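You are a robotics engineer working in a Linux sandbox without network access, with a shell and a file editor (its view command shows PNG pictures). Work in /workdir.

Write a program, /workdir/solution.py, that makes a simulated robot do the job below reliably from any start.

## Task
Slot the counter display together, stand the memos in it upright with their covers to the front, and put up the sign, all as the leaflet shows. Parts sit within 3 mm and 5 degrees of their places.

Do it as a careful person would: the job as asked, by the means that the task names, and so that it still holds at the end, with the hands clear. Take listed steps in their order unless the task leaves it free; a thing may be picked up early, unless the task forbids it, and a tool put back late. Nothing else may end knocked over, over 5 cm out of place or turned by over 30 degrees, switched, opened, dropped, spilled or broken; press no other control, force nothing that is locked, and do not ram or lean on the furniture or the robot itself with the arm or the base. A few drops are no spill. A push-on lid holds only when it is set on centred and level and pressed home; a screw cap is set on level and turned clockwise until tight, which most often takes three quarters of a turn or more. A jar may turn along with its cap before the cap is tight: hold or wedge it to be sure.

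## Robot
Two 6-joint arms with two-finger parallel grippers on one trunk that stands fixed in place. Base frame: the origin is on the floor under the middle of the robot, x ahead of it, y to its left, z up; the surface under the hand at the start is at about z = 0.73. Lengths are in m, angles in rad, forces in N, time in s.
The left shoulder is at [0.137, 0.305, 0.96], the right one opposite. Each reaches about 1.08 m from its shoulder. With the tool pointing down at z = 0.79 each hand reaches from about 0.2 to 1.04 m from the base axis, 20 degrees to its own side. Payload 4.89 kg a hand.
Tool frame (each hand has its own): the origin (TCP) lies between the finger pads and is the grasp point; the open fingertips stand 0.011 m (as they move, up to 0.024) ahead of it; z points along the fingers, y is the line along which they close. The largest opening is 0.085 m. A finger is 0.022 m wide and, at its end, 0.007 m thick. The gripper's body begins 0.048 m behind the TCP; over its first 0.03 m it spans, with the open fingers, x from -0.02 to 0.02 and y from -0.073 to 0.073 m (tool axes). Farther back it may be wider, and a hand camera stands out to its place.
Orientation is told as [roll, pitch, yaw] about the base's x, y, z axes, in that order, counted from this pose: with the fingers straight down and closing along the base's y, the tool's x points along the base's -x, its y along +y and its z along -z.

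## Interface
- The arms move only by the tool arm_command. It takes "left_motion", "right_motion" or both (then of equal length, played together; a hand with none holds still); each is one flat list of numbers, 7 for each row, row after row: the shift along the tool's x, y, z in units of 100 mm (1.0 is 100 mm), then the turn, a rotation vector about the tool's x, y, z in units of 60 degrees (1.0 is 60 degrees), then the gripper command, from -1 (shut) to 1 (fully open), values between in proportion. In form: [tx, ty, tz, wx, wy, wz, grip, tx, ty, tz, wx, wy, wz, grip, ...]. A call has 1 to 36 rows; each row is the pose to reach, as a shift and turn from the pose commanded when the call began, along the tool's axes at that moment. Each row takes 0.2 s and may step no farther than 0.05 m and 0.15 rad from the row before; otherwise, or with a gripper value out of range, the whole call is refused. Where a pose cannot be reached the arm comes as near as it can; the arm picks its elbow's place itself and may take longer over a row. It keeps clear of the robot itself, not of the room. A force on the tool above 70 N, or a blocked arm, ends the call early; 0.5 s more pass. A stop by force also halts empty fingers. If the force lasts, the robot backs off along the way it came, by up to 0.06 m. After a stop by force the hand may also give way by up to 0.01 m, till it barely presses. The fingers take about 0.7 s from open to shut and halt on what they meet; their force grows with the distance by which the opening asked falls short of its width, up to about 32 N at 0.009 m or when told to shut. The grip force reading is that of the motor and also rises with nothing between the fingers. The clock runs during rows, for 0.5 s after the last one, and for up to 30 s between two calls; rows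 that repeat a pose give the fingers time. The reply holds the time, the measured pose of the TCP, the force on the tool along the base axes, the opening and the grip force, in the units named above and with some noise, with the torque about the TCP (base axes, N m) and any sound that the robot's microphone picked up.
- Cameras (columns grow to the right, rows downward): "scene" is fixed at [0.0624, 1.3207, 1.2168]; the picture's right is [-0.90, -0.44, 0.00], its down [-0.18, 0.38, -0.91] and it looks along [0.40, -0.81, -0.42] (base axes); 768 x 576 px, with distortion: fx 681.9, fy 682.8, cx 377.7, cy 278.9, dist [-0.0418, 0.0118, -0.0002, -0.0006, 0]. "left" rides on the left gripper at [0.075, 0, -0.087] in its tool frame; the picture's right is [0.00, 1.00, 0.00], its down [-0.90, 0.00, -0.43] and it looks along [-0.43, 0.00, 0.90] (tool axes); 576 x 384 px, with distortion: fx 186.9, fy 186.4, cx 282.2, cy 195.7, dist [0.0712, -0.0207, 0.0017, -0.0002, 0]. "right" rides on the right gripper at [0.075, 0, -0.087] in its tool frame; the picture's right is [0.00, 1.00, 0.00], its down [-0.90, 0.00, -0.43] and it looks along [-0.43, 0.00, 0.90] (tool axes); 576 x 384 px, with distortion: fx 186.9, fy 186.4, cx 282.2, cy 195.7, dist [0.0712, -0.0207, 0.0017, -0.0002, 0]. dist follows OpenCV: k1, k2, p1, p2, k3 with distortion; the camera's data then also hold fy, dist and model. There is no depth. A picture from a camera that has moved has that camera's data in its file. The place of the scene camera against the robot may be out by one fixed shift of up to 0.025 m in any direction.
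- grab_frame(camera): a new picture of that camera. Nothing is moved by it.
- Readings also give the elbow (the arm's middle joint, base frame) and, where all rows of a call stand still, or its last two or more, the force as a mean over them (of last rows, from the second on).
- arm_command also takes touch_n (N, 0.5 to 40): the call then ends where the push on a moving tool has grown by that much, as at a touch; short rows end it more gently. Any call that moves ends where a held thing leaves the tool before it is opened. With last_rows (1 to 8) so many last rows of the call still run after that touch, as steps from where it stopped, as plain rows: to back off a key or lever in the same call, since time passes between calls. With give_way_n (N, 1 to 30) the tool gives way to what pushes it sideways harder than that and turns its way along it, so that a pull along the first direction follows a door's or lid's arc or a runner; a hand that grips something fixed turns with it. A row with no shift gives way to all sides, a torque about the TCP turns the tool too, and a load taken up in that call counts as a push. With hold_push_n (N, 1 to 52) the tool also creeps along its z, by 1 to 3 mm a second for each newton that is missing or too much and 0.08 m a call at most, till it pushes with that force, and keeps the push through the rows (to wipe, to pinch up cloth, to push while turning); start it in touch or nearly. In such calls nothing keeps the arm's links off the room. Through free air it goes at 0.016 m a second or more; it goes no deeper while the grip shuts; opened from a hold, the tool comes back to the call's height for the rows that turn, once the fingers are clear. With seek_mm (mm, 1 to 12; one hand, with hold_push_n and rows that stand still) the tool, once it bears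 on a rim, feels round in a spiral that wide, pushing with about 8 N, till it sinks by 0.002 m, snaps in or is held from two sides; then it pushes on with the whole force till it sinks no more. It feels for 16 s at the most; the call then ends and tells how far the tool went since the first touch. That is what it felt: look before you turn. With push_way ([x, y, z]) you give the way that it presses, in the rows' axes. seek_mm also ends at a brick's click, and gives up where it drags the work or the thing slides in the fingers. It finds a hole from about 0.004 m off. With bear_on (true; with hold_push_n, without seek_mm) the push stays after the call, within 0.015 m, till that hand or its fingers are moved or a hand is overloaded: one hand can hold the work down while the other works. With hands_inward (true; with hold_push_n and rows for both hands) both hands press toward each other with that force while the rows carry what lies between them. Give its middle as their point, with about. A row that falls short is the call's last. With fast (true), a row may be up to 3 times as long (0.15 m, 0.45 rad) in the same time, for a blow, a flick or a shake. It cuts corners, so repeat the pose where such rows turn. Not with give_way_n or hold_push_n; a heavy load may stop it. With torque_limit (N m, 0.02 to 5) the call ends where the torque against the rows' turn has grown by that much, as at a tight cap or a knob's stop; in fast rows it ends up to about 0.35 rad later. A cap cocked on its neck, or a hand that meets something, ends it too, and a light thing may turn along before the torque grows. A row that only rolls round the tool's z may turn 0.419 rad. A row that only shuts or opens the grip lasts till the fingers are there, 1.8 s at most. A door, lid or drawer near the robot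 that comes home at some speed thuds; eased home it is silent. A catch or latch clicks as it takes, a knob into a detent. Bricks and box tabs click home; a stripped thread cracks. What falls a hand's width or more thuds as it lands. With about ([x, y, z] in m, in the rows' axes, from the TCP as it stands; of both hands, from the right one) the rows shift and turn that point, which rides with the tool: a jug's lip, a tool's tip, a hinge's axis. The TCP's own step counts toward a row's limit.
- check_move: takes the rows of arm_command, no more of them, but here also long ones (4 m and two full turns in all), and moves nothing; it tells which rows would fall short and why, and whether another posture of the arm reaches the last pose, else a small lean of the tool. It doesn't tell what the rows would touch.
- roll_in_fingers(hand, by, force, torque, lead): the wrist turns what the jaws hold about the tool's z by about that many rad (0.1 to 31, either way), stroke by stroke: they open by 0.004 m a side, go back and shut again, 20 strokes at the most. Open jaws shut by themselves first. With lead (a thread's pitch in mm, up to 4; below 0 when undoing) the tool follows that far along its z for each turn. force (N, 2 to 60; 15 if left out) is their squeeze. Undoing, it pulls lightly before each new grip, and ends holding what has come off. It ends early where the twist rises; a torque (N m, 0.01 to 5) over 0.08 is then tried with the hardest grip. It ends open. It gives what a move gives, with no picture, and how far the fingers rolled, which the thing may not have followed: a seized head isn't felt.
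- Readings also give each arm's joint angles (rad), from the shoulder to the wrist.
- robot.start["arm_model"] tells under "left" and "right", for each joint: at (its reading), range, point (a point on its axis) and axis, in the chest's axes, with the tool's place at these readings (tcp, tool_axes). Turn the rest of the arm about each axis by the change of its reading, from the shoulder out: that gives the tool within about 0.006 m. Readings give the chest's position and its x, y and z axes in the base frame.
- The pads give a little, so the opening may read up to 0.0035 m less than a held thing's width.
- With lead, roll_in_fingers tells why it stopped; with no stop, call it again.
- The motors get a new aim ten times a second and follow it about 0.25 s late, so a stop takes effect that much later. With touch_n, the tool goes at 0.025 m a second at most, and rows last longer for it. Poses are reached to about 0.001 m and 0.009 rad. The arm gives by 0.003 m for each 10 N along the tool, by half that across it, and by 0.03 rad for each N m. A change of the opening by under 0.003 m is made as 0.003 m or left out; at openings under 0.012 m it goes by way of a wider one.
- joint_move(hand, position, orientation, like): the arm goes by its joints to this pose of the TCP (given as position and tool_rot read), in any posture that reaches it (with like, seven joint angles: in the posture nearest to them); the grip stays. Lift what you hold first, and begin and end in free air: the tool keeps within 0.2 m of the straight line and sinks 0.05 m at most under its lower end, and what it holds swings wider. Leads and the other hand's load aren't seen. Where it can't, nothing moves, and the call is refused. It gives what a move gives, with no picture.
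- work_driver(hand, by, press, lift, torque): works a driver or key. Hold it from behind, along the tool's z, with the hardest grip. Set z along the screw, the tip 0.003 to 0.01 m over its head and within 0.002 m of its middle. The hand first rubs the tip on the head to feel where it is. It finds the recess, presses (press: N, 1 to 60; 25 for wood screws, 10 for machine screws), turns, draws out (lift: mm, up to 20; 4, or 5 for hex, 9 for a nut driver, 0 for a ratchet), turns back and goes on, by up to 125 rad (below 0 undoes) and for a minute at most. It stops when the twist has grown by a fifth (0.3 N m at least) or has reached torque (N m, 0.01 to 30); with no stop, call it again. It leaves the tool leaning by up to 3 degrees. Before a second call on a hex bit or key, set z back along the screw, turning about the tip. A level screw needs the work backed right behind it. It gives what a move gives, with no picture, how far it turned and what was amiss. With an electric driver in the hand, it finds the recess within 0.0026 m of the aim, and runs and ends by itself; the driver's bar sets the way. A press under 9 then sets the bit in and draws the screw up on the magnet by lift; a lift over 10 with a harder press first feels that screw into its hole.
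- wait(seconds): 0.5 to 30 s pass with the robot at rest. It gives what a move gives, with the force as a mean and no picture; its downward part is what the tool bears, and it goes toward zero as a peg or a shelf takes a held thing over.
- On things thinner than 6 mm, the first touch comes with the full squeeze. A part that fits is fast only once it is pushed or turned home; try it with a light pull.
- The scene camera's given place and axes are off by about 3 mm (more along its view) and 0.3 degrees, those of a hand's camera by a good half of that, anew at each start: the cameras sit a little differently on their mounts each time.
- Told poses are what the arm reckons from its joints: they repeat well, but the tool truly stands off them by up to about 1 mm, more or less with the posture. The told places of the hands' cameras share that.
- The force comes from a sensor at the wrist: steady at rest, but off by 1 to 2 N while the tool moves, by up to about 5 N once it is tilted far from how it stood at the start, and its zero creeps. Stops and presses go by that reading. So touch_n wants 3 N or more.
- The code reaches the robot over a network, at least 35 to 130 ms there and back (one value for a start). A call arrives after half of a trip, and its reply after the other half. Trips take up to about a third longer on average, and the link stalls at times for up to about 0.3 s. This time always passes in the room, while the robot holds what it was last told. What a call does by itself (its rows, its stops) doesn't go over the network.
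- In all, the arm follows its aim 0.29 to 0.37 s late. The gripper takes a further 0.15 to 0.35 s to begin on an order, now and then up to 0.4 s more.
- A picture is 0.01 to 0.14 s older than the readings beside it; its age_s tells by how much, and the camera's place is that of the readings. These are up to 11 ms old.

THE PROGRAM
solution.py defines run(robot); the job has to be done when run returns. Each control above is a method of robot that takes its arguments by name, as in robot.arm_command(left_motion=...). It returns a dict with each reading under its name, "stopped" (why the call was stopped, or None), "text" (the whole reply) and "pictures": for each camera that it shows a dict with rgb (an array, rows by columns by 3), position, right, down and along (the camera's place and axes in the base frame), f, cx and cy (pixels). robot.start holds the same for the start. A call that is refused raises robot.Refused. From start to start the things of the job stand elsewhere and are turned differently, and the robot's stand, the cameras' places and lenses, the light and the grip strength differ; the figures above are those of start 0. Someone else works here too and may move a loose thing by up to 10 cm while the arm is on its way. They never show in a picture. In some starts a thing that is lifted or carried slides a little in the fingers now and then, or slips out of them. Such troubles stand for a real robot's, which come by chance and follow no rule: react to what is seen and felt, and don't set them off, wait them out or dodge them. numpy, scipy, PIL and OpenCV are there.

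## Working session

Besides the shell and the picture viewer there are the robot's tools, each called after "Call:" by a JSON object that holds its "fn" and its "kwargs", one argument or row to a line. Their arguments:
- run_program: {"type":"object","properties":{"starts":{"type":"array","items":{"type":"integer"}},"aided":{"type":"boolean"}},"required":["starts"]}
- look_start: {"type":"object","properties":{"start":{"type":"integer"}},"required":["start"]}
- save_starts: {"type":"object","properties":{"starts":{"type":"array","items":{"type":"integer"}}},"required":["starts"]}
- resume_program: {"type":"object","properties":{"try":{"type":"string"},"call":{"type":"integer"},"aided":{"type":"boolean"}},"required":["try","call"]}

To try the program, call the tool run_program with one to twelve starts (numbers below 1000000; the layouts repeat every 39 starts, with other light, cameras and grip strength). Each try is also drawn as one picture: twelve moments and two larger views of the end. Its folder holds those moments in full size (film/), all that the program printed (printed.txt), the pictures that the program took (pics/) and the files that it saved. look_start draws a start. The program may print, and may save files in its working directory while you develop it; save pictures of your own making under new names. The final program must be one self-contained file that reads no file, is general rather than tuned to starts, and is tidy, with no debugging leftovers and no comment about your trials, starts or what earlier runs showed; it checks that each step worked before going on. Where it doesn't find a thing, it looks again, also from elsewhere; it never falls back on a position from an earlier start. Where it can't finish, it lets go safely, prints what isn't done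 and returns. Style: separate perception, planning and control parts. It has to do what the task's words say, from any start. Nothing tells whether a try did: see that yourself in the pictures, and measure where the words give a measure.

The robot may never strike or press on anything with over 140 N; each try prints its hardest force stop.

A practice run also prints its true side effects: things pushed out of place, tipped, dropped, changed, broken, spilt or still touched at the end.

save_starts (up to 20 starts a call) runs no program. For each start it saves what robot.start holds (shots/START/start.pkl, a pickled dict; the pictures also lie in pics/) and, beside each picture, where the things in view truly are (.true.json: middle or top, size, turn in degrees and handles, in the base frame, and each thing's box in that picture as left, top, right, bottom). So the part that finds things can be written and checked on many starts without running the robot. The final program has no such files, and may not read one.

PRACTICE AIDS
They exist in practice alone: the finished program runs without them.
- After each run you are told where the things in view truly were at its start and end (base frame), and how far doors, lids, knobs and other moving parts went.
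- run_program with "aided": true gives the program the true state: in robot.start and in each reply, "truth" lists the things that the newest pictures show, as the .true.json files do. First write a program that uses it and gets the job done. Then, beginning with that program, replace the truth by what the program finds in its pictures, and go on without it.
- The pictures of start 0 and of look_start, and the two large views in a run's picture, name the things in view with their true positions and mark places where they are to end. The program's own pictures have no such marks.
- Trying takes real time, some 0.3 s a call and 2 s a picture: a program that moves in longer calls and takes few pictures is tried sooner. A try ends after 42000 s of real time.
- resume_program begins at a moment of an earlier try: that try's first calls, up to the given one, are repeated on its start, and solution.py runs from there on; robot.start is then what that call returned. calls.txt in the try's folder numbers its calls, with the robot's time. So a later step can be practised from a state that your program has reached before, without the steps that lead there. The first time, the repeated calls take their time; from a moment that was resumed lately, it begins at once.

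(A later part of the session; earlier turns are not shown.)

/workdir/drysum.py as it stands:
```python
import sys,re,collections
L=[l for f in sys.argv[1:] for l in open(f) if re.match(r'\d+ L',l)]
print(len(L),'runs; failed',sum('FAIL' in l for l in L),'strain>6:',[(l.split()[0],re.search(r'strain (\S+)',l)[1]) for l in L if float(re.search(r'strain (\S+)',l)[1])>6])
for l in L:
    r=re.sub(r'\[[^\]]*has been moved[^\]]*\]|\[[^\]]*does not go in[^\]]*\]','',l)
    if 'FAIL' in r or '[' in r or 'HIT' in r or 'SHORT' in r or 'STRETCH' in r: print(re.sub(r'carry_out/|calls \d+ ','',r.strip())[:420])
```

```bash
cd /workdir && ls && ps aux | grep -E "dry.py" | grep -v grep; python3 drysum.py dry/b1.txt; python3 drysum.py dry/b2.txt; wc -l src/*.py
```

```text
__pycache__
build.sh
cam.py
crop.py
dry
dry.py
drysum.py
dv.py
e_tmp.py
ed.py
ends.py
ev.sh
final_v12.py
fingers.pkl
ft.py
g_tmp.py
harness.py
layouts.pkl
leaf0.pkl
leaf1.pkl
lib0.py
lib1.py
lint.py
map.py
meas.py
memo_faces.pkl
mkres.py
nn.sh
o1.txt
o2.txt
pics
replay_state.py
runs
sh2.py
sheet.py
shots
show.py
solution.py
src
src_v1
src_v10
src_v11
src_v12
src_v2
src_v3
src_v4
src_v5
src_v6
src_v7
src_v8
src_v9
start0
state.py
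t1.pkl
t1.py
t10.py
t11.py
t12.py
t13.py
t14.py
t15.py
t16.py
t2.py
t20.py
t21.py
t22.py
t23.py
t24.py
t25.py
t26.py
t27.py
t3.py
t30.py
t31.py
t32.py
t33.py
t34.py
t35.py
t36.py
t37.py
t38.py
t39.py
t4.py
t40.py
t41.py
t42.py
t43.py
t44.py
t45.py
t46.py
t47.py
t48.py
t49.py
t4dbg.py
t5.py
t50.py
t51.py
t52.py
t53.py
t54.py
t55.py
t56.py
t57.py
t58.py
t59.py
t6.py
t60.py
t61.py
t62.py
t63.py
t7.py
t70.py
t71.py
t72.py
t73.py
t74.py
t8.py
t80.py
t81.py
t82.py
t83.py
t84.py
t9.py
t9b.py
tr.py
v
x_base.py
x_drop.py
x_go.py
x_inject.py
x_rail.py
x_scan.py
90 runs; failed 0 strain>6: []
403 L13 ok 34s strain 2.0 orange memo of row 3 (long memo rack moved 26,-73 at upright 1)  HIT-load-3:bring/travel/move(orange memo of row 3)
442 L13 ok 29s strain 2.0 orange memo of row 3 (rail rack moved 35,-45 at upright 2)  HIT-load-3:bring/travel/move(orange memo of row 3)
81 runs; failed 1 strain>6: []
210 L15 FAIL sign 252s strain 3.6 purple memo of row 3 (base moved 77,-61 at upright 3)  [sign: no hand can bring the part to its seat @fetch]*2
212 L17 ok 30s strain 1.4 sign (rail rack moved -38,15 at upright 1)  [sign: the part cannot be brought to its seat as it is held @set_in/setting] x> [sign: the part has to be taken anew @]
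   273 src/a_geometry.py
   253 src/b_kit.py
   237 src/c_vision.py
   107 src/d_survey.py
   264 src/e_scene.py
   620 src/f_planning.py
   160 src/g_control.py
   686 src/h_job.py
    85 src/kin.py
  2685 total
```

```bash
cd /workdir && pkill -f dry.py; cp -r src src_v13pre; export OMP_NUM_THREADS=1; ulimit -v 1400000; cat dry.py; cat build.sh
```

```text
"""dry.py first last [jitter] : the real control flow on a kinematic stand-in robot, perception stubbed. seed%39 = layout"""
from t4 import *
import dv, io, contextlib, traceback
dv.note=lambda *a: None
exec(open('state.py').read(), dv.__dict__)
LAY=pickle.load(open('layouts.pkl','rb'))
dv._keep=lambda *a: ''; dv._force=lambda *a: 0; dv.View=lambda *a: None; dv.align_hand_camera=lambda *a: None
def layout(i):
    if i not in LAY: return world(i)[0], pickle.load(open(f'shots/{i}/start.pkl','rb'))
    f,k=LAY[i]; start=pickle.load(open(f'runs/{f}/log.pkl','rb'))[0][2]
    job=Job(type('R',(),{'start':start})); dv._restore(job,pickle.load(open(f'runs/{f}/states.pkl','rb'))[k]); return job.scene,start
def bulk(S,root): return Boxes.join(b.boxes for b in S.group(root))
def room(S,root): return bulk(S,root).gap(S.obstacles(S.group(root)))
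def jitter(S,rng,k):
    roots=list(S.stands.values()); c=np.mean([r.pose[:3,3] for r in roots],0)
    G=pose(c+np.r_[rng.uniform(-.015,.015,2)*k,0],(0,0,rng.uniform(-2,2)*DEG*k))@pose(-c)
    for r in roots: r.local=G@r.local
    for r in roots:
        old,g=r.local,min(room(S,r),.015)
        for _ in range(20):
            r.local=old@standing(*rng.uniform(-.015,.015,2)*k,0,rng.uniform(-10,10)*DEG*k*(r.shape is not LEAFLET))
            if room(S,r)>=g: break
        else: r.local=old
class Fake:
    class Refused(Exception): pass
    def __init__(s,start,out):
        s.start=dict(start); s.start['pictures']={'left':None,'right':None}; s.width={'left':0,'right':0}; s.out=out; s.calls=0; s.rows=0
        H=[Hand(x,start) for x in s.width]; s.T={h.side:h.pose for h in H}; s.open={h.side:h.opening for h in H}
    def arm_command(s,**kw):
        side='left' if 'left_motion' in kw else 'right'; job=s.job; hand=job.rig.hands[side=='right']; s.calls+=1
        rows=np.reshape(kw[side+'_motion'],(-1,7)); Ts=np.array([s.T[side]@untwist(np.r_[r[:3]*.1,r[3:6]*60*DEG]) for r in rows]); reply={'stopped':None}; s.rows+=len(rows)
        for A,B in zip([s.T[side],*Ts],Ts):
            d=twist(inv(A)@B)
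            if norm(d[:3])>.05 or norm(d[3:])>.15: raise s.Refused('step')
        q=hand.arm.joints(Ts); bad=~((q>hand.arm.limits[:,0])&(q<hand.arm.limits[:,1])).all(1)
        where='/'.join(f.name for f in traceback.extract_stack()[-7:-2] if f.name not in('go','swing','take_route','<lambda>','insist'))
        if bad.any(): Ts=Ts[:bad.argmax()]; reply['out of reach']=1; s.out.append('SHORT:'+where)
        elif q[:,2].min()<.1: s.out.append('STRETCH%.2f:'%q[:,2].min()+where)
        st=job.step; base=job.scene.stands.get(BASE)
        if 'touch_n' in kw and hand.load and st and len(Ts) and Ts[-1][2,3]<s.T[side][2,3]:
            at=(inv(base.pose@st.home)@Ts@hand.load.local)[:,:3,3]; hit=(at[:,2]<0)&(norm(at[:,:2],axis=1)<.01)
            if hit.any(): Ts=Ts[:hit.argmax()+1]; reply['stopped']='touch'
        w=(rows[-1,6]+1)/2*WIDEST
        if w>s.width[side]: s.width[side]=0
        s.open[side]=max(w,s.width[side])
        if len(Ts):
            if job.scene.bodies and 'press' not in where:
                skip=[hand.load,st and st.part]+([base] if 'shift_base' in where else [])
                if hand.load is base: skip+=job.scene.group(base)
                ob=Boxes.join([job.scene.obstacles(skip),Paths.TABLE]); o=job.rig.other(hand).boxes(0,0)
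                for name,g in (('grip',hand.tool(False).at(Ts).gap(Boxes.join([ob,o]))),('arm',hand.arm.links(hand.arm.joints(Ts)).gap(Boxes.join([ob,o]))+.002),
                               ('load',1 if 'touch_n' in kw or not hand.load or 'settle' in where or 'close_on' in where or 'take' in where or 'shift_base' in where else hand.load.shape.boxes.at(Ts@hand.load.local).gap(ob))):
                    if g<-.002: s.out.append('HIT-%s%.0f:%s(%s)'%(name,g*1000,where,st and st.name))
            s.T[side]=Ts[-1]
            job.moved(hand,where)
        for x in s.T:
            reply[x+'_position']=s.T[x][:3,3]; reply[x+'_tool_rot']=Rotation.from_matrix(s.T[x][:3,:3]@FINGERS_DOWN).as_euler('xyz'); reply[x+'_grip_width']=s.open[x]
        return reply
class Dry(Job):
    P_SLIP,P_MOVE,P_DROP,P_BLOCK=0.04,0.5,0.0,0.03
    def __init__(s,seed,k):
        s.rng=rng=np.random.default_rng(seed); W,start=layout(seed%39); jitter(W,rng,k); s.out=[]; s.step=None; s.strains=[]
        robot=Fake(start,s.out); super().__init__(robot); robot.job=s; S=s.scene; s.away={}; s.lying={}
        s.move_at=rng.choice([0,0,0,1,2]) if rng.random()<s.P_MOVE else -1
        s.rig.look=lambda *a,**k: None
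        def discover(views,enough):
            if len(views)<8 and rng.random()<.2: return False
            S.bodies[:]=W.bodies; S.stands.update(W.stands); return True
        def find_again(views,root): root.local=s.away.pop(root,root.local); return True
        def locate(views,part,span,pivot=np.eye(4),others=(),floor=-np.inf):
            if part in s.lying: return .7 if part.parent is None else .1
            if part.parent in [h.frame for h in s.rig.hands]:
                fresh,part.fresh=getattr(part,'fresh',0),0
                if fresh or (rng.random()<s.P_SLIP and s.height(s.step)>s.step.entry+.02):
                    d=spread(.7,0,.7,0,.4,0)*rng.normal(size=6) if fresh and rng.random()>s.P_SLIP else spread(2,0,0,0,3,0)*rng.normal(size=6)-spread(0,0,6)*rng.random()
                    P=pose(inv(part.local)[:3,3]); part.local=part.local@P@untwist(d)@inv(P)
            elif part.parent is S.stands[BASE]:
                h=s.height(s.step); part.local=s.step.home
                if FITS[part.shape].snug and rng.random()<.5: part.local=shifted(s.step.home,max(h,.0015*rng.random())*UP)
            elif getattr(part,'was_in',None) is not part.parent: return .1
            return .7
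        def find_fallen(views,part,dropped,floors):
            part.parent=None; part.local=s.lying.get(part,dropped); return .7*(part in s.lying)
        S.discover,S.find_again,S.locate,S.find_fallen=discover,find_again,locate,find_fallen
        S.track=lambda views,root,*a: root not in s.away
        S.out_of_place=lambda views: [(r,.1) for r in s.away]
        S.fitter.match=lambda *a: Match(.7,500)
        for n in ('fit','fit_all','read_memos','read_name_rail','align_camera'): setattr(S,n,lambda *a: None)
    def moved(s,hand,where):
        S,rng,part=s.scene,s.rng,hand.load
        if part and part.shape is not BASE and s.rig.robot.width[hand.side] and ('take' in where.split('/') or 'move' in where) and 'close_on' not in where and rng.random()<s.P_DROP:
            s.rig.robot.width[hand.side]=s.rig.robot.open[hand.side]=0; part.was_in=part.origin[0]
            if 'take' in where.split('/'): s.out.append('(slipped back)'); return
            T=part.pose; at=np.array([part.origin[0].pose,S.stands[BASE].pose][rng.integers(2)][:2,3]); table=S.footprint()
            for n in range(2000):
                L=resting(part.shape.boxes,standing(*(at+rng.normal(size=2)*.12),0,rng.uniform(0,7))@pose(turn=rng.choice((-90,90))*DEG*X)@pose(-part.shape.middle),TABLE_Z)
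                if part.shape.boxes.at(L).gap(S.obstacles([part]))>.002 and cv2.pointPolygonTest(table,carry(L,part.shape.middle)[:2].tolist(),True)>0: break
            s.lying[part]=L; s.out.append('(dropped %s gap %.0f)'%(part.shape.name,1000*part.shape.boxes.at(L).gap(S.obstacles([part]))))
    def close_on(s,pick,goal):
        s.rig.robot.width[pick.hand.side]=0
        grip=s.rig.grip
        def shut(hand,o): s.rig.robot.width[hand.side]=pick.width; grip(hand,o)
        s.rig.grip=shut
        try: super().close_on(pick,goal)
        finally: del s.rig.grip
        pick.part.fresh=1; s.lying.pop(pick.part,None)
    def lay_down(s,hand):
        part=hand.load; super().lay_down(hand); s.out.append('(laid down)'); T=s.lost[part]
        s.lying[part]=resting(part.shape.boxes,T if abs(T[2,1])>.9 else standing(*T[:2,3],0,heading(T))@pose(turn=90*DEG*X),TABLE_Z)
    def drag(s,part):
        super().drag(part); s.out.append('(drag %d)'%(part in s.lost)); s.lying[part]=part.local
    def insert(s,hand,step,early):
        s.strains.append((float(s.planner.strain(hand,raised(s.scene.stands[BASE].pose@step.home@hand.pick().grasp,early,step.entry+.008))),step.name))
        return s.rng.random()>s.P_BLOCK and super().insert(hand,step,early)
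    def hand_over(s,*a,**k):
        r=super().hand_over(*a,**k); s.out.append('>' if r else 'x>'); return r
    def carry_out(s,step,attempt):
        s.step=step; S,rng=s.scene,s.rng
        if not attempt and s.steps.index(step)==s.move_at:
            root=S.stands[rng.choice([BASE,BASE,BASE,RAIL_RACK,UPRIGHT_RACK,LONG_RACK,SHORT_RACK])]; old=root.local; table=S.footprint()
            for _ in range(200):
                a,d=rng.uniform(0,7),rng.uniform(.04,.1); root.local=shifted(old,(d*np.cos(a),d*np.sin(a),0))@standing(0,0,0,rng.uniform(-10,10)*DEG)
                if room(S,root)>.01 and min(cv2.pointPolygonTest(table,p,True) for p in root.boxes.corners()[:,:2].tolist())>-.04 and min(bulk(S,root).gap(h.boxes(0,0)) for h in s.rig.hands)>.01:
                    s.away[root]=root.local; s.out.append('(%s moved %.0f,%.0f at %s)'%(root.shape.name,1000*d*np.cos(a),1000*d*np.sin(a),step.name)); break
            root.local=old
        super().carry_out(step,attempt)
    def insist(s,name,action):
        def logged(attempt):
            if len(s.out)>1 and s.out[-1]==s.out[-2] and 'no hand can' in s.out[-1] and name in s.out[-1]: raise Trouble('')
            try: action(attempt)
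            except Trouble as e: s.out.append('[%s: %s @%s]'%(name,e,'/'.join(f.name for f in traceback.extract_tb(e.__traceback__)[2:] if f.name not in('take_route','move','carry_out')))); raise
            except ValueError as e: s.out.append('[%s: VALUE %s @%s]'%(name,e,'/'.join(f.name for f in traceback.extract_tb(e.__traceback__)[2:]))); raise
        return super().insist(name,logged)
def one(seed,k):
    job=Dry(seed,k); t=time.time()
    with contextlib.redirect_stdout(io.StringIO()):
        try: job.do()
        except Exception: job.out.append('CRASH '+traceback.format_exc()[-500:])
    left=[s.name for s in job.steps if not s.done]
    ev=[x if n==1 else '%s*%d'%(x,n) for x,n in ((x,len(list(g))) for x,g in itertools.groupby(job.out))]
    print(seed,'L%d'%(seed%39),'FAIL '+left[0] if left else 'ok','%.0fs'%(time.time()-t),'calls',job.rig.robot.calls,'strain %.1f %s'%max(job.strains,default=(0,'')),*ev,flush=True)
    return job
if __name__=='__main__':
    for name,v in (a.split('=') for a in sys.argv[4:]): setattr(Dry,name,float(v))
    for seed in range(int(sys.argv[1]),int(sys.argv[2])): one(seed,float(sys.argv[3]))
#!/bin/sh
# dev build (with notes and log); "final" strips the note lines and the harness
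cd /workdir
if [ "$1" = final ]; then cat src/[a-z]_*.py | grep -v '^ *note(' > solution.py; else cat src/[a-z]_*.py state.py harness.py > solution.py; fi
python3 -m py_compile solution.py && wc -l solution.py
```

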